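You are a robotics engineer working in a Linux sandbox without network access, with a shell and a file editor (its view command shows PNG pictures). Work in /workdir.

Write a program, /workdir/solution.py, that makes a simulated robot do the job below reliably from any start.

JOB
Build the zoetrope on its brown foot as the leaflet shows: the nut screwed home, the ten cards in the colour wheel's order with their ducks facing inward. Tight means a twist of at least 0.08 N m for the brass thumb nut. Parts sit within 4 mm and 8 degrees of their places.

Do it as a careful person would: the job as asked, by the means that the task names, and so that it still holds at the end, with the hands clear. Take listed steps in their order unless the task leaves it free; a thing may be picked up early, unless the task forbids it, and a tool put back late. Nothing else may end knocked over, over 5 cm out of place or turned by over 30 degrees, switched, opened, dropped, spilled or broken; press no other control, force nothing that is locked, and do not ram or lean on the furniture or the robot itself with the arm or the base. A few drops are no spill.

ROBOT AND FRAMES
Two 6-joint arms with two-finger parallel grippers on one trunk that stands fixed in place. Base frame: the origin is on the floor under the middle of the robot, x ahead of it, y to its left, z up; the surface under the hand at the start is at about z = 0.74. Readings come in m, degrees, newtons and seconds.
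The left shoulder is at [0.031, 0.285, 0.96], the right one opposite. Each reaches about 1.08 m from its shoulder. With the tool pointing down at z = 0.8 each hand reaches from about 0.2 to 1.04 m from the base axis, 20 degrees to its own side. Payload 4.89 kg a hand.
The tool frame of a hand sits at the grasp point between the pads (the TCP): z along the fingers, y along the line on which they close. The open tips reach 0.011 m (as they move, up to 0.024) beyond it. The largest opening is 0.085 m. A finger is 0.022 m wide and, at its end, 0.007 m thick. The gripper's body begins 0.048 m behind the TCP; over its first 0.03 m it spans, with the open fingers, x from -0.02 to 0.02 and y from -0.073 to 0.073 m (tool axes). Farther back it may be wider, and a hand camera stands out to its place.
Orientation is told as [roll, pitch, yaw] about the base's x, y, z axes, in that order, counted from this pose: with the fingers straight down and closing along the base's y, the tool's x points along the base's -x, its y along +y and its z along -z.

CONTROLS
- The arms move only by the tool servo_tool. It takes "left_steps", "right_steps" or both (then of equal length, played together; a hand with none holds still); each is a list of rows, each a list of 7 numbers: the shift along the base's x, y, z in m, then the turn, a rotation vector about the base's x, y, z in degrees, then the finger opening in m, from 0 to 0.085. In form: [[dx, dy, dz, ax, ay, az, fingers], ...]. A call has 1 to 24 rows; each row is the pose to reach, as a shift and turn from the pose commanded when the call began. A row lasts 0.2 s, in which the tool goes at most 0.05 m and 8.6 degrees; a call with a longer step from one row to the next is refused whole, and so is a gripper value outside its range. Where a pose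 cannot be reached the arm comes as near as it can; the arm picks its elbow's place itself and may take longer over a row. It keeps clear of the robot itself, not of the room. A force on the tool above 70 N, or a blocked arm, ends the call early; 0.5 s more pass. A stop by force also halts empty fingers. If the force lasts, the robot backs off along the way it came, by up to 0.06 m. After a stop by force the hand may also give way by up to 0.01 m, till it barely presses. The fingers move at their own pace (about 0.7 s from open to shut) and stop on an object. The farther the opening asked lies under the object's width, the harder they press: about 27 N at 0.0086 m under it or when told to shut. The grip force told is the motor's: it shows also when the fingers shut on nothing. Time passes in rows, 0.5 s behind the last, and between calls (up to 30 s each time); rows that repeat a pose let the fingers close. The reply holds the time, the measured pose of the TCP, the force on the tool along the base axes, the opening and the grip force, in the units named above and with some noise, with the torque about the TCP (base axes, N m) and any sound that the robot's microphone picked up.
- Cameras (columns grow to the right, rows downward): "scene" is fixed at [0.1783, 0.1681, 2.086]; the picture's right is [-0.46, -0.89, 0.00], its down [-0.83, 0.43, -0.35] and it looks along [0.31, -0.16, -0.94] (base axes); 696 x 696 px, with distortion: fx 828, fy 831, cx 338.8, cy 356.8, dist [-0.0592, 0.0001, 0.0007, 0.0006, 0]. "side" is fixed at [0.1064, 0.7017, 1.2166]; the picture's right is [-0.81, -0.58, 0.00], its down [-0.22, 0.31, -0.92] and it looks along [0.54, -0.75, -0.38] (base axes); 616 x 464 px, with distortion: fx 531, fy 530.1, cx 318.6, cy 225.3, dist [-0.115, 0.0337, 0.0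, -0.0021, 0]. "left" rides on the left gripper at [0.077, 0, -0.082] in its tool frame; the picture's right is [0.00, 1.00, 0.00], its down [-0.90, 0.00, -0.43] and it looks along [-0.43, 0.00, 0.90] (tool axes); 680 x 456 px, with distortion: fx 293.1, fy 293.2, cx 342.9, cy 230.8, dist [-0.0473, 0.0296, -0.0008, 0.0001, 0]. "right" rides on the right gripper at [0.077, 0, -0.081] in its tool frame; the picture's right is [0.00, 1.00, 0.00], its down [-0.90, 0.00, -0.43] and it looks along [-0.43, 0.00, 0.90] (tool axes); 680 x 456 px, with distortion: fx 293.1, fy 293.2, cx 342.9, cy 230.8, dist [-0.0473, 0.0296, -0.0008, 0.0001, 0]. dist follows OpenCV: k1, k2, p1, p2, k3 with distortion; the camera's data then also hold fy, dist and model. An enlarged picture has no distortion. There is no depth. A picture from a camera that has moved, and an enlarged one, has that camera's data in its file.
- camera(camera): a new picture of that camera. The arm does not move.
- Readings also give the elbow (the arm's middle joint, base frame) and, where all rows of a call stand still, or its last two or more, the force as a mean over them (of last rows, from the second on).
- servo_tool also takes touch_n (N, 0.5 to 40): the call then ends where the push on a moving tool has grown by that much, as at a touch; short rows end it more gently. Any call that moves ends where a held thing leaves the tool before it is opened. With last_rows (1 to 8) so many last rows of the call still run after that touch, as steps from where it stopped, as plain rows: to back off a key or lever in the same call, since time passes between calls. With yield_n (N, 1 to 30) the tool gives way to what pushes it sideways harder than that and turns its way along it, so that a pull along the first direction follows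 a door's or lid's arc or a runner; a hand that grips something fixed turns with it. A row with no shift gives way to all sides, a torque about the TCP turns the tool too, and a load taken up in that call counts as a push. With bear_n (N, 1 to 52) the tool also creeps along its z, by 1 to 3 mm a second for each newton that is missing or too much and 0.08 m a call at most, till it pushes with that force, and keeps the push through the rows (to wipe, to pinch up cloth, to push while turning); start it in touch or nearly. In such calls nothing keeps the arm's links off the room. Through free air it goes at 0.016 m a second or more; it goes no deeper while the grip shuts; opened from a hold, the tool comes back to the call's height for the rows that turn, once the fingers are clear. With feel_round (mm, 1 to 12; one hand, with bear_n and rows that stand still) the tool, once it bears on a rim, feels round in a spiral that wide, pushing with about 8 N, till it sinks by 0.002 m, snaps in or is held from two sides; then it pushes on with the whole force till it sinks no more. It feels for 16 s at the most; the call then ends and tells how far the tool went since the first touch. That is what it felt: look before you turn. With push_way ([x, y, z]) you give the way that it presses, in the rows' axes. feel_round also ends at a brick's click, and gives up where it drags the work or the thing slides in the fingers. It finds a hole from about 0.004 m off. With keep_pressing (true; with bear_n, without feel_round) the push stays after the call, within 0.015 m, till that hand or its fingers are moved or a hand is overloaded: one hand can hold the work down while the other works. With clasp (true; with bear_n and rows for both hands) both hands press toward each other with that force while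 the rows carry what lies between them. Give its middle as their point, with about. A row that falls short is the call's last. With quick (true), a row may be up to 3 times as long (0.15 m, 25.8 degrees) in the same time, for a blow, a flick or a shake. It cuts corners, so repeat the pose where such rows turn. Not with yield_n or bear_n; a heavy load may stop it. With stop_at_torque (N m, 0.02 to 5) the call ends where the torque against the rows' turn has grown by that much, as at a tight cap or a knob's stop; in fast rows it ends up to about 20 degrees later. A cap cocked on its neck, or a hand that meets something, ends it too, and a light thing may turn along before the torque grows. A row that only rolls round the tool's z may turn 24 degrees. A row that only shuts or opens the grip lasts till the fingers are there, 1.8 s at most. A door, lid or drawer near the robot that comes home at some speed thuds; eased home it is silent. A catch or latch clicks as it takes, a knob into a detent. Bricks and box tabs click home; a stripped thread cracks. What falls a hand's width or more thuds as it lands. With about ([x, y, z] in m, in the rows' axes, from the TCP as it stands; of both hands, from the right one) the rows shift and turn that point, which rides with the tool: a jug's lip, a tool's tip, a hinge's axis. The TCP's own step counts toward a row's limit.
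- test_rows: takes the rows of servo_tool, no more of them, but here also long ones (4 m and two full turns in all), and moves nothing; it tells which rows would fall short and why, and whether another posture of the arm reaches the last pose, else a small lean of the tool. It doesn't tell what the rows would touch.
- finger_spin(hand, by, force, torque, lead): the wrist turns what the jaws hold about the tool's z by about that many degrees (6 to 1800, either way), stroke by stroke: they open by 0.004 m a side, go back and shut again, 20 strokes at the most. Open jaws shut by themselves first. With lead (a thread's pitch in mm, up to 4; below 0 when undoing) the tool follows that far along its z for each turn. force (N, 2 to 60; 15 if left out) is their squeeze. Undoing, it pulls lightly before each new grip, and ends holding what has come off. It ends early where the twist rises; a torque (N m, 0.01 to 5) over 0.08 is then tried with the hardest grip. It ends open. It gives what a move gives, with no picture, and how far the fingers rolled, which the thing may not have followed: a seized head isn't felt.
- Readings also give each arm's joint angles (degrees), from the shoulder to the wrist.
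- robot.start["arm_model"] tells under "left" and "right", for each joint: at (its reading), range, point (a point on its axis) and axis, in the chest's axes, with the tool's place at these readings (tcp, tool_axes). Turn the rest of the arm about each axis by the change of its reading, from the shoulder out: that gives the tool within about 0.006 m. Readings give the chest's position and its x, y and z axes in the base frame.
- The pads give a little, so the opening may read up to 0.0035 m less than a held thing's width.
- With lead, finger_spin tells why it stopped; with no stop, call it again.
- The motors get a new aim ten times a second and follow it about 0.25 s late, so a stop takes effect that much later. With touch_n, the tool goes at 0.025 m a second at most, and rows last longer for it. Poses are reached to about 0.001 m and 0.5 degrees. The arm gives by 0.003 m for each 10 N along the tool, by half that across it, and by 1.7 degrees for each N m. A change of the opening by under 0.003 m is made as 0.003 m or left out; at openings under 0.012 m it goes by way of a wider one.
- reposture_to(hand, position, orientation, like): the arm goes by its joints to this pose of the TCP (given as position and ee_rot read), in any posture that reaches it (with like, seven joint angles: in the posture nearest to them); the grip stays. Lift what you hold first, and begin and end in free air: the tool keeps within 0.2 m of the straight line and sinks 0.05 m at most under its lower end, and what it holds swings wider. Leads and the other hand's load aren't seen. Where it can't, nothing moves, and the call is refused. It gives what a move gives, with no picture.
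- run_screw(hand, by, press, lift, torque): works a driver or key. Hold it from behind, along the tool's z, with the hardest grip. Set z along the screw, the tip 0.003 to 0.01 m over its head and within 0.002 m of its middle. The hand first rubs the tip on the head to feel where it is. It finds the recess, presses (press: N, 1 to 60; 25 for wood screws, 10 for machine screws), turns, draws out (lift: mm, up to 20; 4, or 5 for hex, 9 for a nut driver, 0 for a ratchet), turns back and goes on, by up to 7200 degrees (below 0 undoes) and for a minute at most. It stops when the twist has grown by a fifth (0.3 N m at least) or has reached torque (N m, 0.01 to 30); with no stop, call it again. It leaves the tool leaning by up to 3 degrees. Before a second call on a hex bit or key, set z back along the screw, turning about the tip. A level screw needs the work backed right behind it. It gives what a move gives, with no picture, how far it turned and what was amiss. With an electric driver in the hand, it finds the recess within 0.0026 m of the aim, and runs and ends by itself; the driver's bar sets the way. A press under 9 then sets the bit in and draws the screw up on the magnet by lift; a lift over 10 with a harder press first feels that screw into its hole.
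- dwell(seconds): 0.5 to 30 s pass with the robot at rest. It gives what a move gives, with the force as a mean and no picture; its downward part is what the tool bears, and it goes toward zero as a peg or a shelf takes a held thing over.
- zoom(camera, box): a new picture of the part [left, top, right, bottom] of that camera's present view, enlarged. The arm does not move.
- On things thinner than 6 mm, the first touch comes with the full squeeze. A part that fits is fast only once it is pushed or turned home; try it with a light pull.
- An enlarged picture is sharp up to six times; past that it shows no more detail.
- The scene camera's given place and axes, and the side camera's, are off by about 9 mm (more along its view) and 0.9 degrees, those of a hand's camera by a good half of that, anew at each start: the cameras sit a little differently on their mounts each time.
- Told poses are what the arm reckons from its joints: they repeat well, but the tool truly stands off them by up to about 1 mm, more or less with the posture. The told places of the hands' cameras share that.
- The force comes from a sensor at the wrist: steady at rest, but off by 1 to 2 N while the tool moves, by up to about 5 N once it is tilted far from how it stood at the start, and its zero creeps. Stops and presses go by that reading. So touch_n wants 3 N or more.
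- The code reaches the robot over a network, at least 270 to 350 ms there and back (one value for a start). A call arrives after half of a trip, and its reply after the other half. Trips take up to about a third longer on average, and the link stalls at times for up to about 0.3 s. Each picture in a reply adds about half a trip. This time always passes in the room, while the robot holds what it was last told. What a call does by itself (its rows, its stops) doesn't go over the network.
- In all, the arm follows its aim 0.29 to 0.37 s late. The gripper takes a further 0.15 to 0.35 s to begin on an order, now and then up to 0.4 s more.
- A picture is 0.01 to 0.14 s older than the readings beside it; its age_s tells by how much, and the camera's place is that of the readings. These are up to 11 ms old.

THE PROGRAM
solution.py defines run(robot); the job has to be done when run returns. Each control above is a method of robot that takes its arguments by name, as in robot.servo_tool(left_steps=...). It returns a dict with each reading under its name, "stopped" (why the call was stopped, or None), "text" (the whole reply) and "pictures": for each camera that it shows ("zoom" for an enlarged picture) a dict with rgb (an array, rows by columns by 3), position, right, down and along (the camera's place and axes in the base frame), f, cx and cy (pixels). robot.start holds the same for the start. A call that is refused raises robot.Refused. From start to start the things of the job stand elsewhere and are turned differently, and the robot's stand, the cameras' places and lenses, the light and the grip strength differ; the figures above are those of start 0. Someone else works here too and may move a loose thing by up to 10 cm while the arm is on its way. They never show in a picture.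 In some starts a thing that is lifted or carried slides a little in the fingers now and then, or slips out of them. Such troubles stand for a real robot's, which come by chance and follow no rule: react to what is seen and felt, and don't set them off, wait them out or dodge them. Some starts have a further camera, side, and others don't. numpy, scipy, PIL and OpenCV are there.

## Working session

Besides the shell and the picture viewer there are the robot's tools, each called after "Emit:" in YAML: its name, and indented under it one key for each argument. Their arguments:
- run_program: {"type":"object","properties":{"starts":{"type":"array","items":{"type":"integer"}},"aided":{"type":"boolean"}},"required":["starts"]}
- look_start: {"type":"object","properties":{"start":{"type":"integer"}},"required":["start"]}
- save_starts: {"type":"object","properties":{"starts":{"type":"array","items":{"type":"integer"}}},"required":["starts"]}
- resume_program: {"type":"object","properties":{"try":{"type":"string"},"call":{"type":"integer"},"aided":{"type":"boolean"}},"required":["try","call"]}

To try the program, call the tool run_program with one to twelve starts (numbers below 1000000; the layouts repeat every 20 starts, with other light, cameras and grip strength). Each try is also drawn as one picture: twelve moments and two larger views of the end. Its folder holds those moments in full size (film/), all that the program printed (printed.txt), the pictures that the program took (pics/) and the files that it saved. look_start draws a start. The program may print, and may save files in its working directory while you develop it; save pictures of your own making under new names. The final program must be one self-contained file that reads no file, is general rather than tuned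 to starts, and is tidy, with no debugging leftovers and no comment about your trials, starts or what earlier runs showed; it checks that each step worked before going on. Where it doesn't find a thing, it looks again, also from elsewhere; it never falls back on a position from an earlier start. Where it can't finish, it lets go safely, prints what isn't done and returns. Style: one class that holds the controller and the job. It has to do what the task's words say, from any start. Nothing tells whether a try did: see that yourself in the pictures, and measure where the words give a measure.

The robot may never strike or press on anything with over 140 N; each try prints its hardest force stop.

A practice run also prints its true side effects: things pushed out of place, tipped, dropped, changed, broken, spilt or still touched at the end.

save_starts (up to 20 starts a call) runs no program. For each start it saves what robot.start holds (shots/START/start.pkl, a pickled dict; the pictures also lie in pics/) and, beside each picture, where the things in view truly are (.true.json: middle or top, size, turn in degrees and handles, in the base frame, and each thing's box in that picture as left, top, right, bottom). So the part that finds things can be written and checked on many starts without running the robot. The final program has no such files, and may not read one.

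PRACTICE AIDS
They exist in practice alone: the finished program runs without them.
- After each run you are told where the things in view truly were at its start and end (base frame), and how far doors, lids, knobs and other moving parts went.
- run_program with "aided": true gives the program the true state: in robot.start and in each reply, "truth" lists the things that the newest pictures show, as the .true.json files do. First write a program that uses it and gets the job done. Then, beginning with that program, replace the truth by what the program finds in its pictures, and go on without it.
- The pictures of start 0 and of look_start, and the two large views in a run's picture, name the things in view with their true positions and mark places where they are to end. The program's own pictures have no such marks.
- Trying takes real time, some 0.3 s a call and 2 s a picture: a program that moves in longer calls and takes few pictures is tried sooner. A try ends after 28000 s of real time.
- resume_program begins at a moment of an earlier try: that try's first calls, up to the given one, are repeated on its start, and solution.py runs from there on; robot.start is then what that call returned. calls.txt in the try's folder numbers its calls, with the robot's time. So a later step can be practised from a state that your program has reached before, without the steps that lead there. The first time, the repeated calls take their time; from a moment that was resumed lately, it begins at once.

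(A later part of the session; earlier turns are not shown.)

Emit:
run_program:
  starts: [0]

```text
start 0: the program ran to its end; ended at 6 s after 10 calls; force stops 0; side effects: none; picture: runs/002_start0/film.png
truly, at the start (base frame, m): bearing bead middle [0.73, -0.04, 0.763], turned -109.0 degrees; drum disc middle [0.524, 0.173, 0.776], turned 31.0 degrees; picture card middle [0.73, -0.19, 0.796], turned -90.0 degrees; picture card middle [0.58, -0.31, 0.796], turned -90.0 degrees; picture card middle [0.73, -0.31, 0.796], turned -90.0 degrees; picture card middle [0.58, -0.19, 0.796], turned -90.0 degrees; picture card middle [0.655, -0.28, 0.796], turned -90.0 degrees; picture card middle [0.655, -0.16, 0.796], turned -90.0 degrees; picture card middle [0.73, -0.25, 0.796], turned -90.0 degrees; picture card middle [0.58, -0.25, 0.796], turned -90.0 degrees; picture card middle [0.655, -0.22, 0.796], turned -90.0 degrees; picture card middle [0.655, -0.34, 0.796], turned -90.0 degrees; drum band middle [0.791, 0.331, 0.768], turned -8.0 degrees; thick washer middle [0.786, -0.201, 0.76], turned -75.0 degrees; brass thumb nut middle [0.824, -0.012, 0.763], turned -144.0 degrees; zoetrope foot middle [0.62, -0.015, 0.807], turned -90.0 degrees
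truly, at the end (base frame, m): bearing bead middle [0.73, -0.04, 0.763], turned -109.0 degrees; drum disc middle [0.524, 0.173, 0.776], turned 31.0 degrees; picture card middle [0.73, -0.19, 0.796], turned -90.0 degrees; picture card middle [0.58, -0.31, 0.796], turned -90.0 degrees; picture card middle [0.73, -0.31, 0.796], turned -90.0 degrees; picture card middle [0.58, -0.19, 0.796], turned -90.0 degrees; picture card middle [0.655, -0.28, 0.796], turned -90.0 degrees; picture card middle [0.655, -0.16, 0.796], turned -90.0 degrees; picture card middle [0.73, -0.25, 0.796], turned -90.0 degrees; picture card middle [0.58, -0.25, 0.796], turned -90.0 degrees; picture card middle [0.655, -0.22, 0.796], turned -90.0 degrees; picture card middle [0.655, -0.34, 0.796], turned -90.0 degrees; drum band middle [0.791, 0.331, 0.768], turned -8.0 degrees; thick washer middle [0.786, -0.201, 0.76], turned -75.0 degrees; brass thumb nut middle [0.824, -0.012, 0.763], turned -144.0 degrees; zoetrope foot middle [0.62, -0.015, 0.807], turned -90.0 degrees
2.82 times; it has an f, cx and cy of its own
{'position': array([0.4542, 0.1811, 1.0999]), 'right': array([ 1.0e-04,  1.0e+00, -2.5e-03]), 'down': array([0.9014, 0.001 , 0.433 ]), 'along': array([ 0.433 , -0.0023, -0.9014]), 'f': 825.3, 'cx': 348.2, 'cy': 429.3, 'age_s': 0.115, 'rgb': (455, 680, 3)}
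time_s: 5.4
left_position: [0.5311, 0.1806, 1.0278]
left_ee_rot: [-0.1, -0.1, 0.0]
left_wrist_force: [0.6, 0.3, -0.7]
left_ft_torque: [-0.04, 0.08, -0.01]
left_grip_width: 0.0852
left_finger_force: 0.0
left_joint angles: [12.2, 4.8, 0.0, 102.1, 107.0, 89.9, 12.3]
left_elbow: [0.0928, 0.406, 1.3839]
right_position: [0.5636, -0.3381, 1.0489]
right_ee_rot: [0.1, 0.0, -0.1]
right_wrist_force: [0.0, 0.1, 0.1]
right_ft_torque: [-0.02, 0.01, -0.01]
right_grip_width: 0.0852
right_finger_force: 0.1
right_joint angles: [-6.0, 1.6, 0.0, 102.3, 103.9, 89.9, -5.9]
right_elbow: [0.0721, -0.4141, 1.3849]
left joints allow a turn about the tool's z of: [180.0, -160.0]
chest position: [-0.0001, 0.0001, 0.9601]
chest axes: [[1.0, 0.0, 0.0], [0.0, 1.0, 0.0], [0.0, 0.0, 1.0]]
dict_keys(['stopped', 'text', 'time_s', 'left_position', 'left_ee_rot', 'left_wrist_force', 'left_ft_torque', 'left_grip_width', 'left_finger_force', 'left_joint angles', 'left_elbow', 'right_position', 'right_ee_rot', 'right_wrist_force', 'right_ft_torque', 'right_grip_width', 'right_finger_force', 'right_joint angles', 'right_elbow', "left joints allow a turn about the tool's z of", 'chest position', 'chest axes', 'pictures']) dict_keys([])
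['Refused', '__class__', '__delattr__', '__dict__', '__dir__', '__doc__', '__eq__', '__firstlineno__', '__format__', '__ge__', '__getattr__', '__getattribute__', '__getstate__', '__gt__', '__hash__', '__init__', '__init_subclass__', '__le__', '__lt__', '__module__', '__ne__', '__new__', '__reduce__', '__reduce_ex__', '__repr__', '__setattr__', '__sizeof__', '__static_attributes__', '__str__', '__subclasshook__', '__weakref__', '_answer', '_n', 'start']
```

```bash
cd /workdir; ls -R runs/002_start0; cat runs/002_start0/calls.txt
```

```text
runs/002_start0:
calls.txt
film
film.png
pics
printed.txt
solution.py

runs/002_start0/film:
00_0s.png
01_0s.png
02_0s.png
03_5s.png
04_5s.png
05_5s.png
06_5s.png
07_5s.png
08_5s.png
09_6s.png
10_6s.png
11_6s.png

runs/002_start0/pics:
000_left.json
000_left.png
000_right.json
000_right.png
000_scene.json
000_scene.png
000_side.json
000_side.png
001_zoom.json
001_zoom.png
002_zoom.json
002_zoom.png
003_zoom.json
003_zoom.png
004_zoom.json
004_zoom.png
005_zoom.json
005_zoom.png
006_zoom.json
006_zoom.png
007_zoom.json
007_zoom.png
008_zoom.json
008_zoom.png
009_zoom.json
009_zoom.png
1 0.2 s zoom
2 0.7 s zoom
3 1.1 s zoom
4 1.6 s zoom
5 2.1 s zoom
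6 2.6 s zoom
7 3.1 s zoom
8 3.6 s zoom
9 4.0 s zoom
10 5.4 s servo_tool
```

View /workdir/runs/002_start0/film.png

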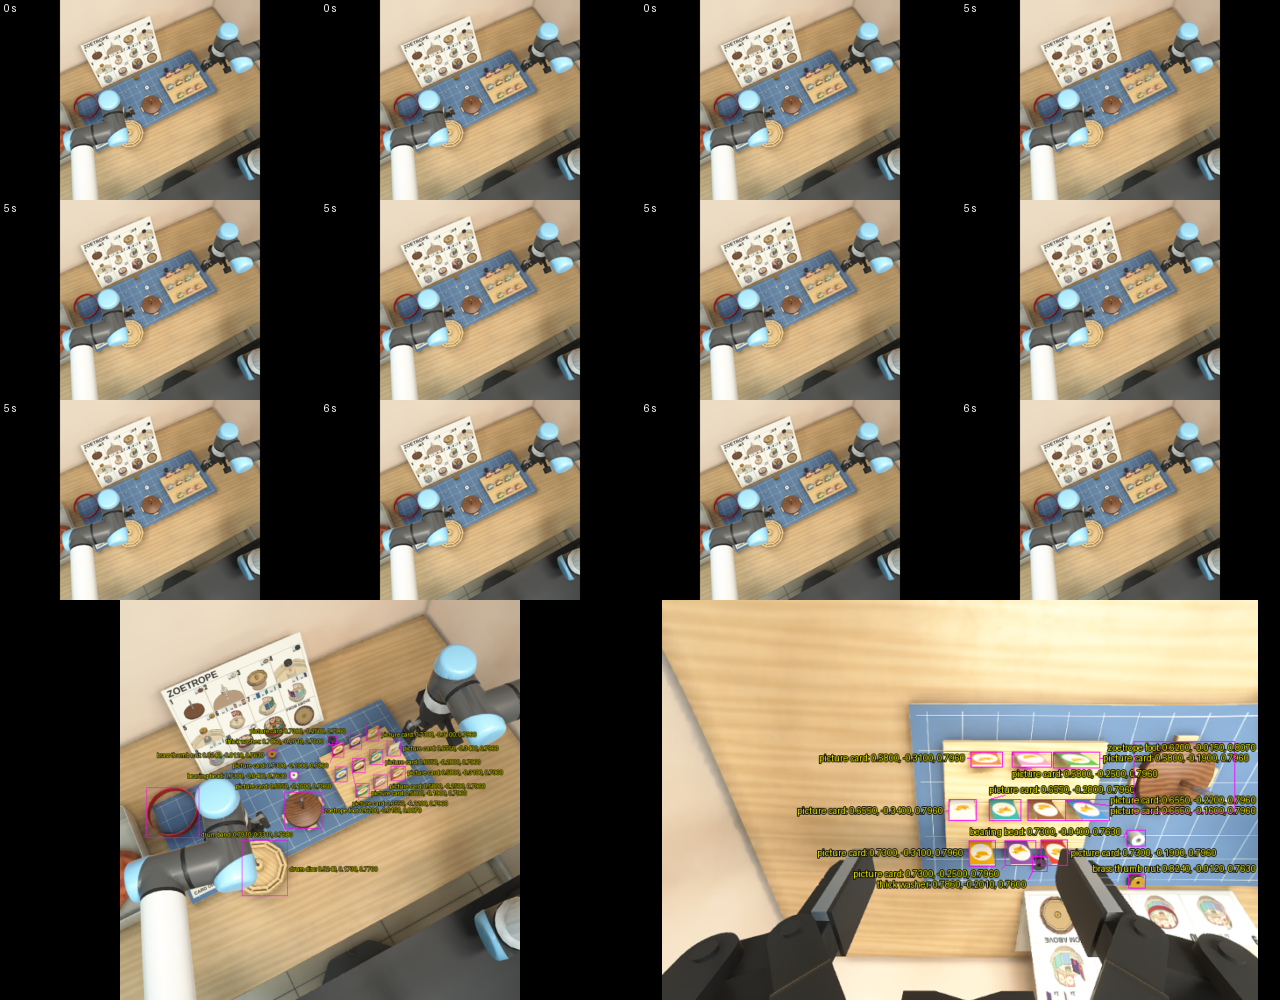

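```bash
cd /workdir; cat > dev/mont.py <<'E'
import sys, cv2, numpy as np
# usage: mont.py out cols scale files...
out,cols,scale=sys.argv[1],int(sys.argv[2]),float(sys.argv[3])
ims=[cv2.imread(f) for f in sys.argv[4:]]
ims=[cv2.resize(i,None,fx=scale,fy=scale,interpolation=cv2.INTER_AREA if scale<1 else cv2.INTER_CUBIC) for i in ims]
h=max(i.shape[0] for i in ims); w=max(i.shape[1] for i in ims)
rows=(len(ims)+cols-1)//cols
M=np.zeros((rows*h,cols*w,3),np.uint8)
for k,i in enumerate(ims):
    i=i.copy(); cv2.putText(i,sys.argv[4+k].split('/')[-1][:-4],(4,14),0,0.45,(0,0,255),1)
    M[k//cols*h:k//cols*h+i.shape[0],k%cols*w:k%cols*w+i.shape[1]]=i
cv2.imwrite(out,M)
E
python3 dev/mont.py dev/m.jpg 2 1 runs/002_start0/pics/00[2-5]_zoom.png;python3 dev/mont.py dev/m2.jpg 2 1 runs/002_start0/pics/00[6-9]_zoom.png
```

```text
(no output)
```

View /workdir/dev/m.jpg

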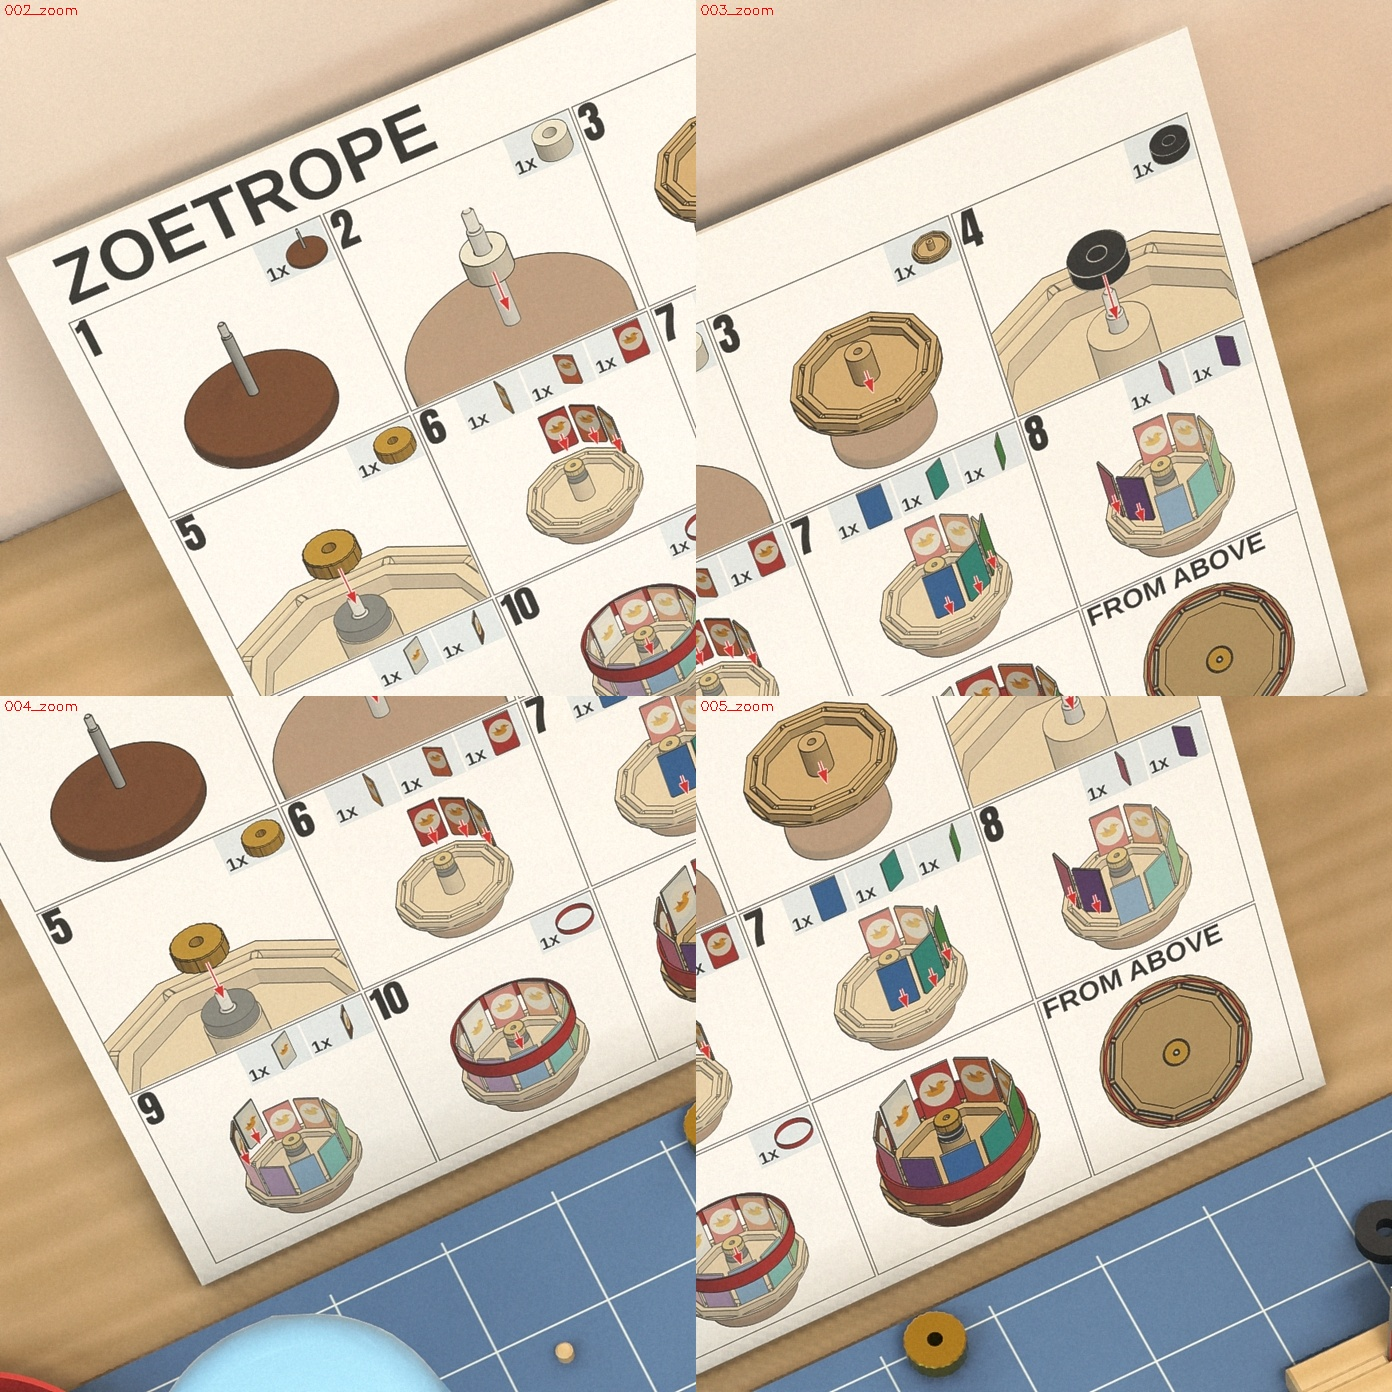

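View /workdir/dev/m2.jpg

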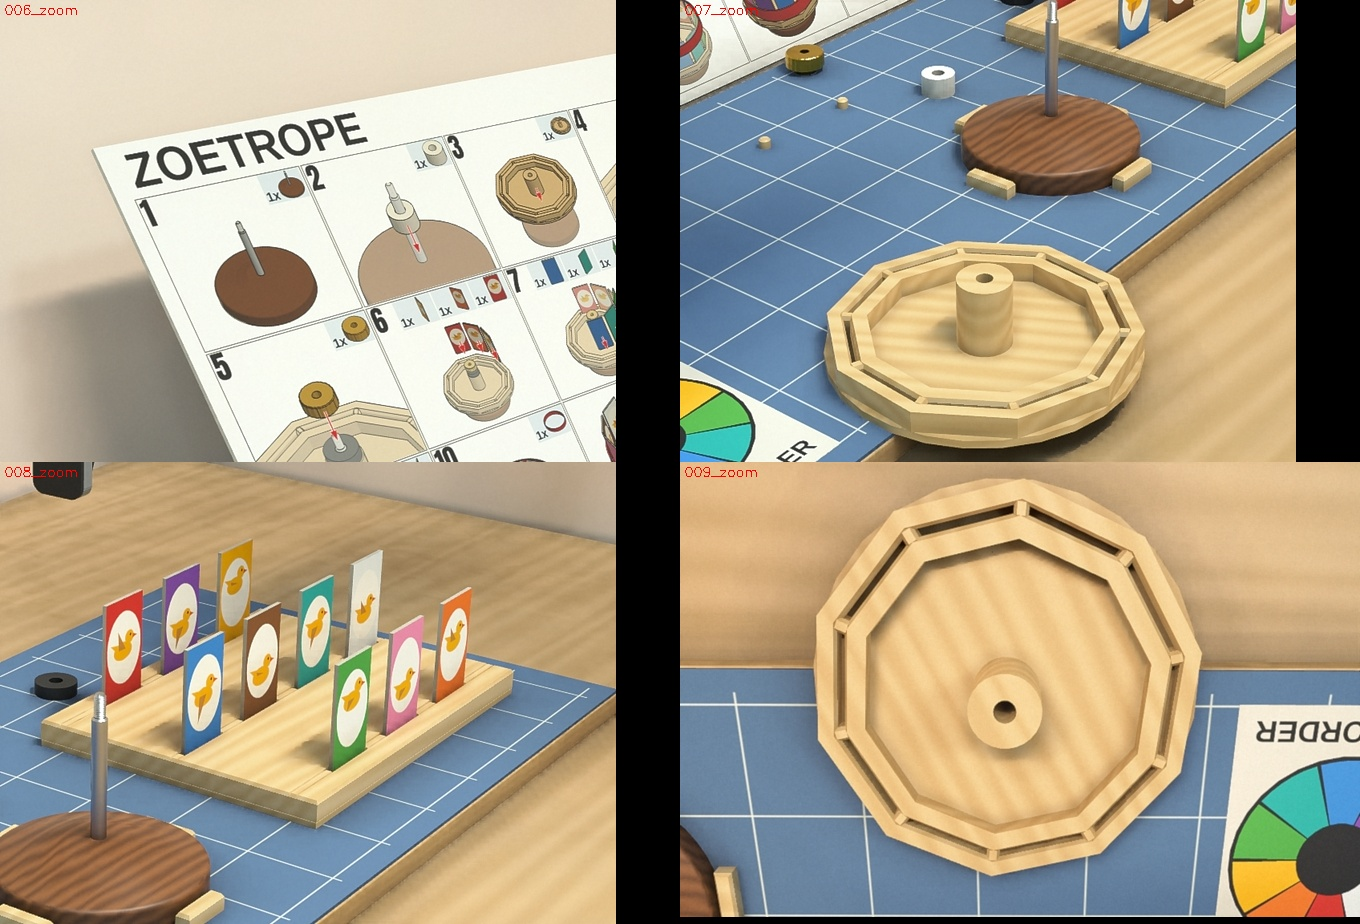

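```bash
cd /workdir; cat > dev/base.py <<'E'
import numpy as np, pickle
from scipy.spatial.transform import Rotation as Rot
R0=np.diag([-1.,1,-1])
def rpy(r,p,y): return Rot.from_euler('xyz',[r,p,y],degrees=True).as_matrix()@R0
class B:
    def __init__(s,robot):
        s.r=robot; s.last=robot.start; s.log=[]
        s.open={h:min(0.085,s.last[h+'_grip_width']) for h in('left','right')}
    def pose(s,h): return np.array(s.last[h+'_position']),rpy(*s.last[h+'_ee_rot'])
    def call(s,name,**k):
        r=getattr(s.r,name)(**k)
        if 'left_position' in r: s.last=r
        return r
    def move(s,h,p=None,R=None,g=None,step=0.04,hold=1,**k):
        p0,Ra=s.pose(h)
        p=p0 if p is None else np.array(p,float); R=Ra if R is None else R
        if g is not None: s.open[h]=g
        rv=Rot.from_matrix(R@Ra.T).as_rotvec(degrees=True); d=p-p0
        n=int(max(1,np.ceil(np.linalg.norm(d)/step),np.ceil(np.linalg.norm(rv)/8.3)))
        done=0
        while done<n:
            m=min(22,n-done)
            rows=[[*(d*(i+1)/n),*(rv*(i+1)/n),s.open[h]] for i in range(m)]
            done+=m
            if done==n: rows+=[rows[-1]]*hold
            r=s.call('servo_tool',**{h+'_steps':[[float(x) for x in w] for w in rows[:24]]},**k)
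            if r['stopped']: print('STOP',r['stopped']); break
        return r
    def pic(s,h,tag=''):
        r=s.call('camera',camera=h); P=r['pictures'][h]; s.log.append((tag,h,P,{k:v for k,v in s.last.items() if k not in('pictures','text')})); return P
    def zoom(s,h,X,zoom,tag=''):
        P=s.r.start['pictures'].get(h) or s.P0[h]
        if h in('left','right'):
            p,R=s.pose(h); c=p+R@[0.077,0,-0.082]; A=np.array([[0,1,0],[-.9014,0,-.433],[-.433,0,.9014]])@R.T
        else: c=P['position']; A=np.array([P['right'],P['down'],P['along']])
        v=A@(np.array(X)-c); u=P['cx']+P['f']*v[0]/v[2]; w=P['cy']+P['f']*v[1]/v[2]
        H,W=P['rgb'].shape[:2]; a,b=W/zoom/2,H/zoom/2
        u=np.clip(u,a,W-a); w=np.clip(w,b,H-b)
        r=s.call('zoom',camera=h,box=[int(u-a),int(w-b),int(u+a),int(w+b)]); P=r['pictures']['zoom']
        s.log.append((tag,h,P,{k:v for k,v in s.last.items() if k not in('pictures','text')})); return P
    def save(s): pickle.dump(s.log,open('log.pkl','wb'))
E
cat > solution.py <<'E'
import sys,os,time
print(os.getcwd(), sys.version)
sys.path.insert(0,'/workdir/dev')
from base import *
def run(robot):
    b=B(robot); t=time.time()
    # calibration set, left hand
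    for yaw in (0,60,120,-60,-120):
        r=b.move('left',[0.74,0.15,0.90],rpy(0,0,yaw)); print(r['left_position'],r['left_ee_rot'],r['left_joint angles'],r['time_s'],time.time()-t)
        b.pic('left','cal')
    b.move('left',[0.74,0.15,0.90],rpy(0,0,0))
    b.move('left',[0.74,0.15,0.83],rpy(0,0,0)); b.pic('left','cal')
    b.move('left',[0.74,0.15,0.98],rpy(0,0,0)); b.pic('left','cal')
    b.move('left',[0.56,0.173,0.85],rpy(0,0,0)); b.pic('left','cal'); b.zoom('left',[0.524,0.173,0.776],1.5,'disc'); b.zoom('left',[0.47,0.173,0.776],4,'slot'); b.zoom('left',[0.59,0.173,0.776],4,'slot');b.zoom('left',[0.524,0.173,0.796],4,'hub')
    b.move('left',[0.72,0.331,0.86],rpy(0,0,0)); b.pic('left','cal'); b.zoom('left',[0.72,0.331,0.776],4,'band');b.zoom('left',[0.6,0.331,0.756],2,'wheel')
    b.move('left',[0.55,0.33,1.0],rpy(0,0,0))
    b.move('right',[0.56,-0.25,0.92],rpy(0,0,0)); b.pic('right','cal'); b.zoom('right',[0.655,-0.25,0.8],2,'cards'); b.zoom('right',[0.58,-0.25,0.78],6,'card')
    b.move('right',[0.655,-0.22,0.88],rpy(0,0,90)); b.pic('right','cal'); b.zoom('right',[0.655,-0.22,0.8],4,'card')
    b.move('right',[0.62,-0.015,0.92],rpy(0,0,0)); b.pic('right','cal')
    b.move('right',[0.60,-0.015,0.88],rpy(0,0,0)); b.pic('right','cal'); b.zoom('right',[0.62,-0.015,0.85],6,'tip'); b.zoom('right',[0.62,-0.015,0.79],2,'foot')
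    b.move('right',[0.73,-0.04,0.88],rpy(0,0,0));
    b.move('right',[0.73,-0.04,0.81],rpy(0,0,0)); b.pic('right','cal');b.zoom('right',[0.73,-0.04,0.77],6,'bead');b.zoom('right',[0.824,-0.012,0.77],6,'nut')
    b.move('right',[0.73,-0.04,0.9],g=0.0,hold=2); b.move('right',hold=3); b.pic('right','shut'); print(b.last['text'])
    print(time.time()-t)
    b.save()
E
```

```text
(no output)
```

Emit:
run_program:
  starts: [0]

```text
start 0: the program ran to its end; ended at 62 s after 47 calls; force stops 0; side effects: none; picture: runs/003_start0/film.png
truly, at the start (base frame, m): bearing bead middle [0.73, -0.04, 0.763], turned -109.0 degrees; drum disc middle [0.524, 0.173, 0.776], turned 31.0 degrees; picture card middle [0.73, -0.19, 0.796], turned -90.0 degrees; picture card middle [0.58, -0.31, 0.796], turned -90.0 degrees; picture card middle [0.73, -0.31, 0.796], turned -90.0 degrees; picture card middle [0.58, -0.19, 0.796], turned -90.0 degrees; picture card middle [0.655, -0.28, 0.796], turned -90.0 degrees; picture card middle [0.655, -0.16, 0.796], turned -90.0 degrees; picture card middle [0.73, -0.25, 0.796], turned -90.0 degrees; picture card middle [0.58, -0.25, 0.796], turned -90.0 degrees; picture card middle [0.655, -0.22, 0.796], turned -90.0 degrees; picture card middle [0.655, -0.34, 0.796], turned -90.0 degrees; drum band middle [0.791, 0.331, 0.768], turned -8.0 degrees; thick washer middle [0.786, -0.201, 0.76], turned -75.0 degrees; brass thumb nut middle [0.824, -0.012, 0.763], turned -144.0 degrees; zoetrope foot middle [0.62, -0.015, 0.807], turned -90.0 degrees
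truly, at the end (base frame, m): bearing bead middle [0.73, -0.04, 0.763], turned -109.0 degrees; drum disc middle [0.524, 0.173, 0.776], turned 31.0 degrees; picture card middle [0.73, -0.19, 0.796], turned -90.0 degrees; picture card middle [0.58, -0.31, 0.796], turned -90.0 degrees; picture card middle [0.73, -0.31, 0.796], turned -90.0 degrees; picture card middle [0.58, -0.19, 0.796], turned -90.0 degrees; picture card middle [0.655, -0.28, 0.796], turned -90.0 degrees; picture card middle [0.655, -0.16, 0.796], turned -90.0 degrees; picture card middle [0.73, -0.25, 0.796], turned -90.0 degrees; picture card middle [0.58, -0.25, 0.796], turned -90.0 degrees; picture card middle [0.655, -0.22, 0.796], turned -90.0 degrees; picture card middle [0.655, -0.34, 0.796], turned -90.0 degrees; drum band middle [0.791, 0.331, 0.768], turned -8.0 degrees; thick washer middle [0.786, -0.201, 0.76], turned -75.0 degrees; brass thumb nut middle [0.824, -0.012, 0.763], turned -144.0 degrees; zoetrope board middle [0.68, -0.015, 0.756], turned -90.0 degrees
/workdir/runs/003_start0 3.13.15 (main, Aug  5 2026, 12:25:43) [GCC 15.3.0]
[0.7401, 0.1499, 0.8996] [-0.1, 0.0, 0.0] [11.1, 37.6, 0.0, 75.8, 113.4, 89.9, 11.1] 2.5 1.1889710426330566
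[0.7398, 0.1499, 0.9004] [-0.1, 0.0, 60.0] [11.1, 37.5, 0.0, 75.7, 113.3, 90.0, 71.1] 5.7 3.191269874572754
[0.7398, 0.1499, 0.9005] [0.0, 0.1, 119.9] [11.1, 37.5, 0.0, 75.7, 113.3, 89.9, 131.0] 8.9 5.783637285232544
[0.7402, 0.15, 0.8993] [0.3, -0.2, -59.8] [11.1, 37.5, 0.0, 76.0, 113.8, 90.0, -48.7] 15.0 9.084991693496704
[0.7403, 0.1499, 0.8998] [-0.1, 0.1, -120.2] [11.1, 37.7, 0.0, 75.5, 113.1, 90.2, -109.1] 18.2 11.654571056365967
time_s: 61.5
left_position: [0.5507, 0.3296, 1.0006]
left_ee_rot: [0.2, 0.0, 0.0]
left_wrist_force: [1.6, 0.2, 0.4]
left_mean force: [1.23, 0.11, 0.21]
left_ft_torque: [-0.02, 0.22, 0.0]
left_grip_width: 0.0852
left_finger_force: 0.1
left_joint angles: [-5.1, 2.0, 0.0, 109.2, 111.3, 90.2, -5.1]
left_elbow: [0.0759, 0.4141, 1.385]
right_position: [0.7299, -0.0402, 0.8996]
right_ee_rot: [0.1, 0.2, 0.0]
right_wrist_force: [0.4, 0.4, -0.2]
right_mean force: [0.3, 0.41, -0.29]
right_ft_torque: [-0.07, 0.07, -0.01]
right_grip_width: 0.0
right_finger_force: 15.8
right_joint angles: [19.5, 42.8, 0.0, 66.5, 109.2, 89.9, 19.5]
right_elbow: [0.33, -0.3171, 1.2719]
right joints allow a turn about the tool's z of: [150.0, -190.0]
chest position: [-0.0001, 0.0001, 0.9601]
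chest axes: [[1.0, 0.0, 0.0], [0.0, 1.0, 0.0], [0.0, 0.0, 1.0]]
46.81275677680969
```

```bash
cd /workdir; ls runs/003_start0/pics/*.png; P=runs/003_start0/pics; L=($(ls $P/*.png | grep -v 000_)); python3 dev/mont.py dev/m.jpg 3 1 ${L[@]:7:9};python3 dev/mont.py dev/m2.jpg 3 1 ${L[@]:16:12}
```

```text
runs/003_start0/pics/000_left.png
runs/003_start0/pics/000_right.png
runs/003_start0/pics/000_scene.png
runs/003_start0/pics/000_side.png
runs/003_start0/pics/002_left.png
runs/003_start0/pics/005_left.png
runs/003_start0/pics/007_left.png
runs/003_start0/pics/010_left.png
runs/003_start0/pics/012_left.png
runs/003_start0/pics/016_left.png
runs/003_start0/pics/018_left.png
runs/003_start0/pics/021_left.png
runs/003_start0/pics/022_zoom.png
runs/003_start0/pics/023_zoom.png
runs/003_start0/pics/024_zoom.png
runs/003_start0/pics/025_zoom.png
runs/003_start0/pics/027_left.png
runs/003_start0/pics/029_zoom.png
runs/003_start0/pics/030_zoom.png
runs/003_start0/pics/034_right.png
runs/003_start0/pics/035_zoom.png
runs/003_start0/pics/036_zoom.png
runs/003_start0/pics/038_right.png
runs/003_start0/pics/040_zoom.png
runs/003_start0/pics/042_right.png
runs/003_start0/pics/045_right.png
runs/003_start0/pics/046_zoom.png
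runs/003_start0/pics/047_zoom.png
runs/003_start0/pics/050_right.png
runs/003_start0/pics/052_zoom.png
runs/003_start0/pics/053_zoom.png
runs/003_start0/pics/056_right.png
```

View /workdir/dev/m.jpg

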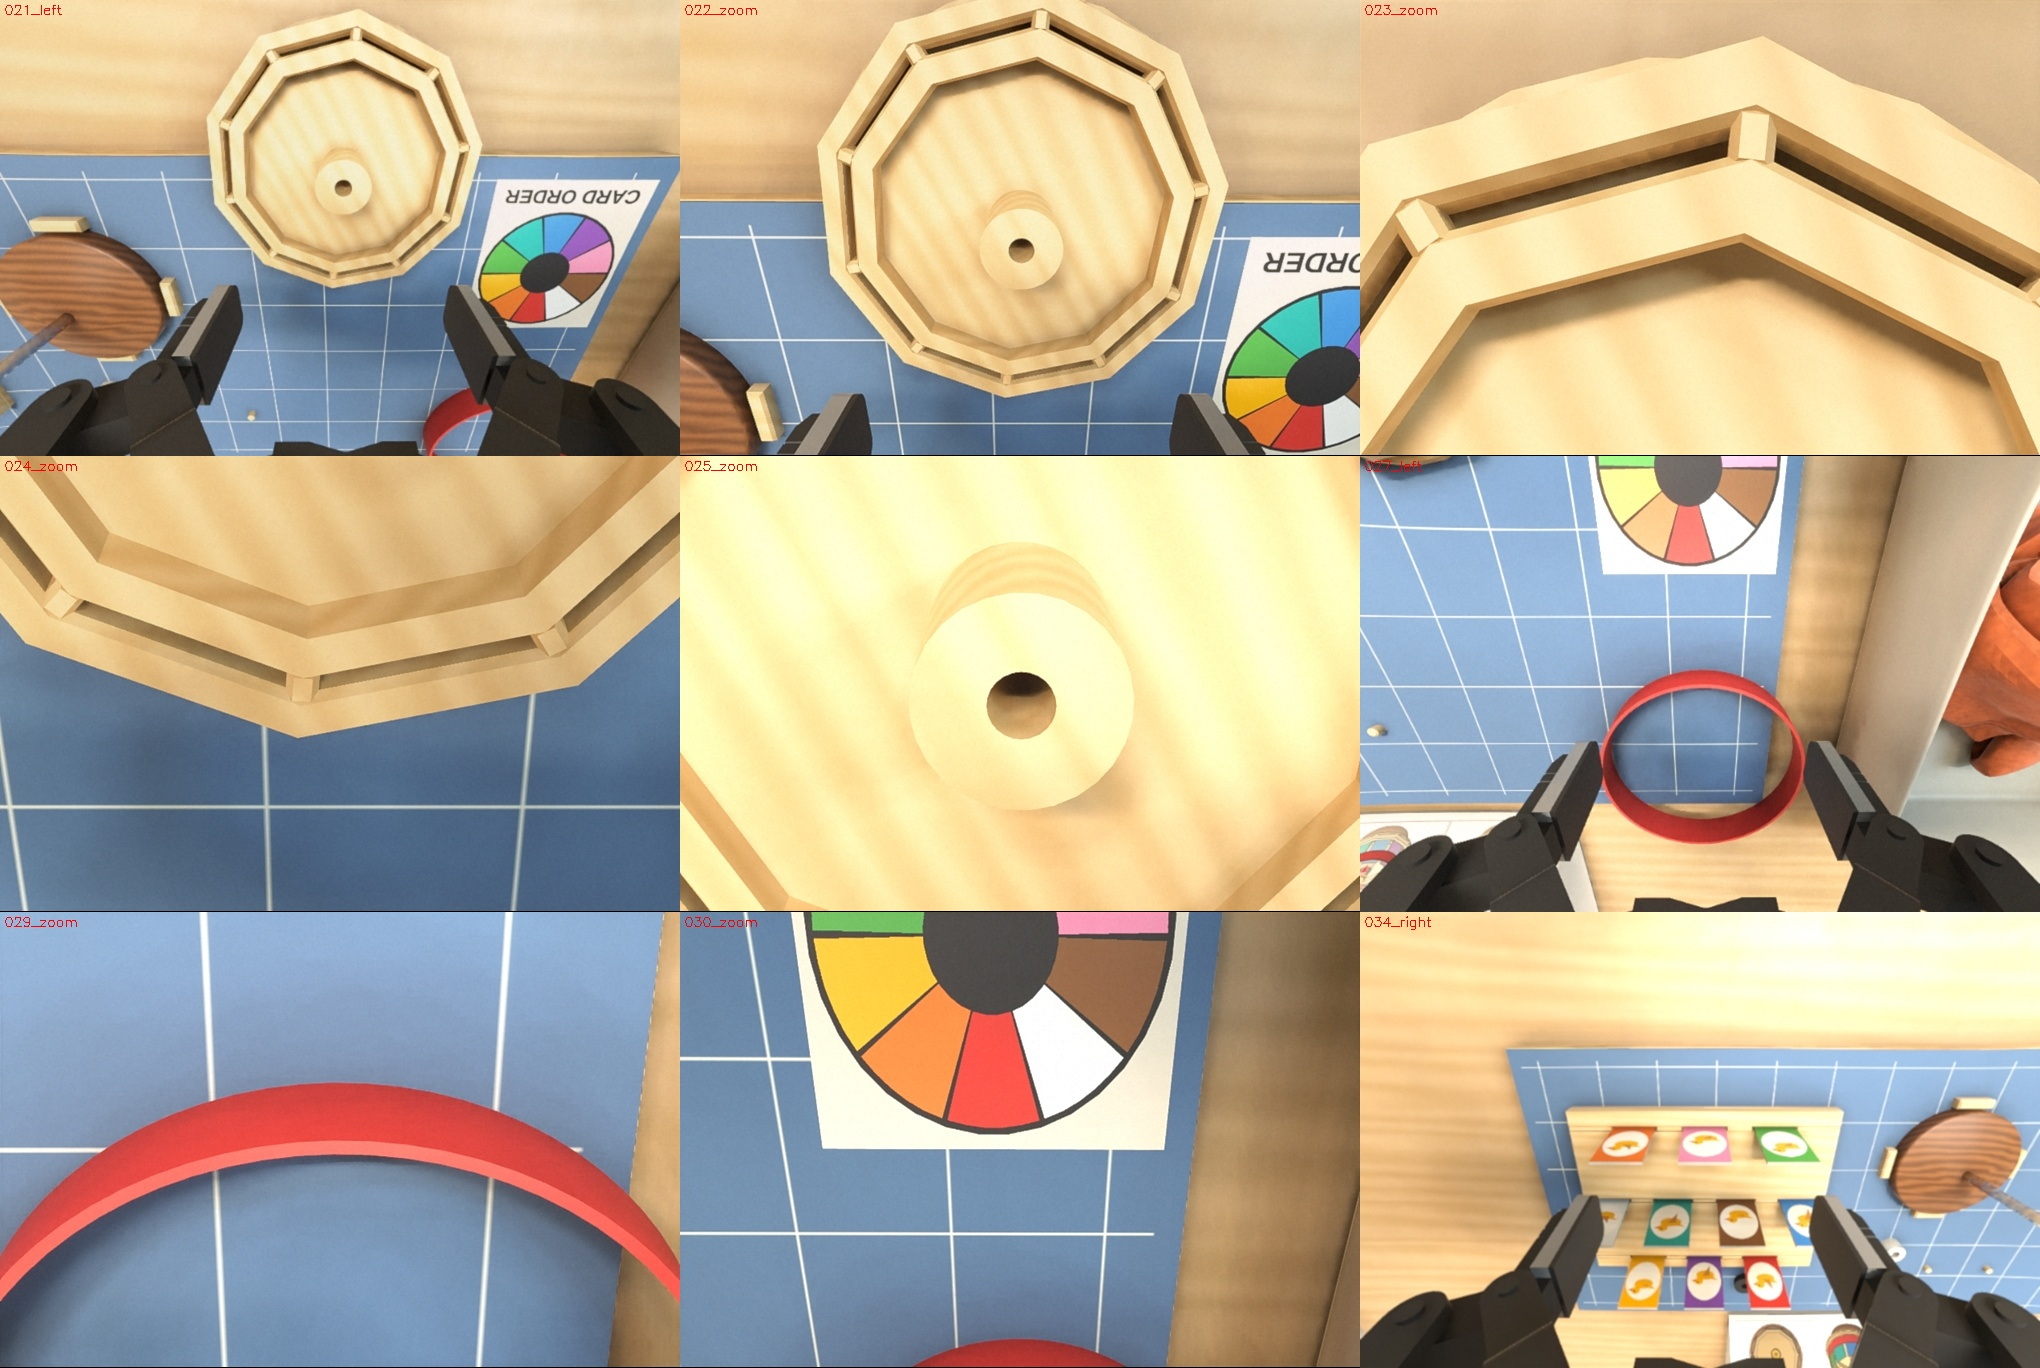

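View /workdir/dev/m2.jpg

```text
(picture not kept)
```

```bash
cd /workdir; cat > dev/t1.py <<'E'
import sys; sys.path.insert(0,'dev')
from base import *
log=pickle.load(open('runs/003_start0/log.pkl','rb'))
np.set_printoptions(precision=4,suppress=True,linewidth=160)
for i,(tag,h,P,l) in enumerate(log):
    R=rpy(*l[h+'_ee_rot']); p=np.array(l[h+'_position'])
    A=np.array([P['right'],P['down'],P['along']]).T
    print(i,tag,h,l.get('time_s'),R.T@(P['position']-p),Rot.from_matrix(R.T@A).as_euler('xyz',degrees=True),P['f'],P.get('fy'),P['cx'],P['cy'],P['rgb'].shape)
for s in range(20):
    st=pickle.load(open(f'shots/{s}/start.pkl','rb'))
    for h in('left','right'):
        P=st['pictures'][h];R=rpy(*st[h+'_ee_rot']); p=np.array(st[h+'_position']);A=np.array([P['right'],P['down'],P['along']]).T
        if h=='left':print(s,R.T@(P['position']-p),Rot.from_matrix(R.T@A).as_euler('xyz',degrees=True),P['f'],P['fy'],P['cx'],P['cy'],P['rgb'].shape,P.get('dist'),P.get('model'))
E
python3 dev/t1.py; python3 dev/mont.py dev/m.jpg 5 0.6 shots/{0..19}/pics/000_left.png;python3 dev/mont.py dev/m2.jpg 5 0.6 shots/{0..19}/pics/000_right.png
```

```text
0 cal left 2.5 [ 0.077   0.0003 -0.082 ] [-25.6323  -0.038   90.0072] 293.1 293.2 342.9 230.8 (456, 680, 3)
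1 cal left 5.7 [ 0.0764  0.0001 -0.0822] [-25.4844  -0.0777  90.1331] 293.1 293.2 342.9 230.8 (456, 680, 3)
2 cal left 8.9 [ 0.0769 -0.0003 -0.0823] [-25.4151  -0.0111  90.1074] 293.1 293.2 342.9 230.8 (456, 680, 3)
3 cal left 15.0 [ 0.0772  0.0004 -0.0822] [-25.5298   0.0051  90.0074] 293.1 293.2 342.9 230.8 (456, 680, 3)
4 cal left 18.2 [ 0.0775 -0.0003 -0.0822] [-25.4554   0.0563  90.0072] 293.1 293.2 342.9 230.8 (456, 680, 3)
5 cal left 24.4 [ 0.077   0.0006 -0.0824] [-25.5478  -0.1087  90.0589] 293.1 293.2 342.9 230.8 (456, 680, 3)
6 cal left 26.9 [ 0.0767  0.0005 -0.0822] [-25.6094  -0.0449  90.0403] 293.1 293.2 342.9 230.8 (456, 680, 3)
7 cal left 29.7 [ 0.0769  0.     -0.082 ] [-25.4886   0.0034  90.0507] 293.1 293.2 342.9 230.8 (456, 680, 3)
8 disc left 29.7 [ 0.0768  0.     -0.082 ] [-25.4706   0.0113  90.0574] 431.5 None 340.6 313.5 (455, 680, 3)
9 slot left 29.7 [ 0.0768  0.     -0.082 ] [-25.4707   0.0046  90.0532] 1138.6 None 339.7 911.5 (455, 680, 3)
10 slot left 29.7 [ 0.0768  0.     -0.082 ] [-25.4707   0.0046  90.0532] 1161.5 None 339.4 54.7 (455, 680, 3)
11 hub left 29.7 [ 0.0768  0.     -0.082 ] [-25.4707   0.0072  90.052 ] 1162.4 None 339.6 418.6 (455, 680, 3)
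12 cal left 34.5 [ 0.0771  0.0001 -0.0823] [-25.5863   0.0387  90.0676] 293.1 293.2 342.9 230.8 (456, 680, 3)
13 band left 34.5 [ 0.0771  0.     -0.0823] [-25.5939   0.0387  90.0676] 1164.9 None 339.6 238.6 (455, 680, 3)
14 wheel left 34.5 [ 0.0771  0.     -0.0823] [-25.5965   0.0348  90.0662] 576.0 None 339.7 460.7 (455, 680, 3)
15 cal right 40.2 [ 0.0774 -0.0003 -0.0813] [-25.6067   0.0121  90.0598] 293.1 293.2 342.9 230.8 (456, 680, 3)
16 cards right 40.2 [ 0.0774 -0.0003 -0.0813] [-25.599    0.0121  90.0598] 574.4 None 339.8 74.8 (455, 680, 3)
17 card right 40.2 [ 0.0774 -0.0003 -0.0813] [-25.5991   0.0066  90.061 ] 1753.7 None 342.4 292.5 (455, 680, 3)
18 cal right 45.0 [ 0.0772  0.0005 -0.0812] [-25.4604  -0.0608  90.0437] 293.1 293.2 342.9 230.8 (456, 680, 3)
19 card right 45.0 [ 0.0772  0.0005 -0.0812] [-25.454   -0.0664  90.0599] 1164.9 None 343.5 234.7 (455, 680, 3)
20 cal right 49.4 [ 0.0773 -0.0002 -0.0812] [-25.5609  -0.0095  89.9948] 293.1 293.2 342.9 230.8 (456, 680, 3)
21 cal right 51.4 [ 0.0774 -0.0002 -0.081 ] [-25.5377  -0.0225  89.9802] 293.1 293.2 342.9 230.8 (456, 680, 3)
22 tip right 51.4 [ 0.0773 -0.0002 -0.0811] [-25.5377  -0.0225  89.9802] 1732.9 None 345.3 -243.7 (455, 680, 3)
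23 foot right 51.4 [ 0.0773 -0.0002 -0.081 ] [-25.5326  -0.028   89.9843] 575.7 None 341.8 190.8 (455, 680, 3)
24 cal right 56.4 [ 0.0776 -0.0001 -0.0809] [-25.5901  -0.0439  90.0787] 293.1 293.2 342.9 230.8 (456, 680, 3)
25 bead right 56.4 [ 0.0776 -0.0001 -0.081 ] [-25.5837  -0.0439  90.0788] 1740.4 None 345.3 23.5 (455, 680, 3)
26 nut right 56.4 [ 0.0776 -0.     -0.081 ] [-25.5786  -0.048   90.0762] 1692.9 None 83.2 -717.5 (455, 680, 3)
27 shut right 61.5 [ 0.0778  0.0001 -0.0809] [-25.5735  -0.0532  90.0585] 293.1 293.2 342.9 230.8 (456, 680, 3)
0 [ 0.0767  0.0002 -0.0822] [-25.5579  -0.0396  90.0067] 293.1 293.2 342.9 230.8 (456, 680, 3) [-0.0473  0.0296 -0.0008  0.0001  0.    ] radial
1 [ 0.0768 -0.0002 -0.0819] [-25.471   -0.0645  89.9668] 293.1 293.2 342.9 230.8 (456, 680, 3) [-0.0473  0.0296 -0.0008  0.0001  0.    ] radial
2 [ 0.0771  0.0003 -0.0821] [-25.4939   0.0405  89.9583] 293.1 293.2 342.9 230.8 (456, 680, 3) [-0.0473  0.0296 -0.0008  0.0001  0.    ] radial
3 [ 0.0774  0.0001 -0.0821] [-25.5656  -0.0184  89.8714] 293.1 293.2 342.9 230.8 (456, 680, 3) [-0.0473  0.0296 -0.0008  0.0001  0.    ] radial
4 [ 0.0768  0.0005 -0.0823] [-25.4503  -0.0002  90.0271] 293.1 293.2 342.9 230.8 (456, 680, 3) [-0.0473  0.0296 -0.0008  0.0001  0.    ] radial
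5 [ 0.0769  0.0001 -0.0822] [-25.3325   0.0236  90.0667] 293.1 293.2 342.9 230.8 (456, 680, 3) [-0.0473  0.0296 -0.0008  0.0001  0.    ] radial
6 [ 0.0765  0.0003 -0.0825] [-25.4683   0.0014  89.9905] 293.1 293.2 342.9 230.8 (456, 680, 3) [-0.0473  0.0296 -0.0008  0.0001  0.    ] radial
7 [ 0.0768  0.0004 -0.0817] [-25.4119  -0.0757  89.9963] 293.1 293.2 342.9 230.8 (456, 680, 3) [-0.0473  0.0296 -0.0008  0.0001  0.    ] radial
8 [ 0.0768 -0.0006 -0.0821] [-25.4736   0.1393  89.9032] 293.1 293.2 342.9 230.8 (456, 680, 3) [-0.0473  0.0296 -0.0008  0.0001  0.    ] radial
9 [ 0.0771  0.     -0.0822] [-25.4915   0.0722  90.0601] 293.1 293.2 342.9 230.8 (456, 680, 3) [-0.0473  0.0296 -0.0008  0.0001  0.    ] radial
10 [ 0.0768 -0.0004 -0.0821] [-25.4784  -0.0328  89.9806] 293.1 293.2 342.9 230.8 (456, 680, 3) [-0.0473  0.0296 -0.0008  0.0001  0.    ] radial
11 [ 0.0771 -0.0003 -0.0823] [-25.4965  -0.1139  89.9962] 293.1 293.2 342.9 230.8 (456, 680, 3) [-0.0473  0.0296 -0.0008  0.0001  0.    ] radial
12 [ 0.0785  0.0002 -0.0821] [-25.4374   0.0782  90.0429] 293.1 293.2 342.9 230.8 (456, 680, 3) [-0.0473  0.0296 -0.0008  0.0001  0.    ] radial
13 [ 0.0773 -0.0003 -0.082 ] [-25.5118  -0.0618  89.9506] 293.1 293.2 342.9 230.8 (456, 680, 3) [-0.0473  0.0296 -0.0008  0.0001  0.    ] radial
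14 [ 0.0769 -0.0001 -0.0824] [-25.4684  -0.0919  90.0262] 293.1 293.2 342.9 230.8 (456, 680, 3) [-0.0473  0.0296 -0.0008  0.0001  0.    ] radial
15 [ 0.0766 -0.0001 -0.0818] [-25.4426  -0.0075  89.9539] 293.1 293.2 342.9 230.8 (456, 680, 3) [-0.0473  0.0296 -0.0008  0.0001  0.    ] radial
16 [ 0.0762  0.0002 -0.0824] [-25.4811  -0.1086  90.1395] 293.1 293.2 342.9 230.8 (456, 680, 3) [-0.0473  0.0296 -0.0008  0.0001  0.    ] radial
17 [ 0.0766  0.0005 -0.0824] [-25.5195  -0.0176  90.004 ] 293.1 293.2 342.9 230.8 (456, 680, 3) [-0.0473  0.0296 -0.0008  0.0001  0.    ] radial
18 [ 0.0765  0.0001 -0.0822] [-25.4299   0.0118  89.9069] 293.1 293.2 342.9 230.8 (456, 680, 3) [-0.0473  0.0296 -0.0008  0.0001  0.    ] radial
19 [ 0.0766 -0.0008 -0.0819] [-25.517    0.0688  90.0236] 293.1 293.2 342.9 230.8 (456, 680, 3) [-0.0473  0.0296 -0.0008  0.0001  0.    ] radial
```

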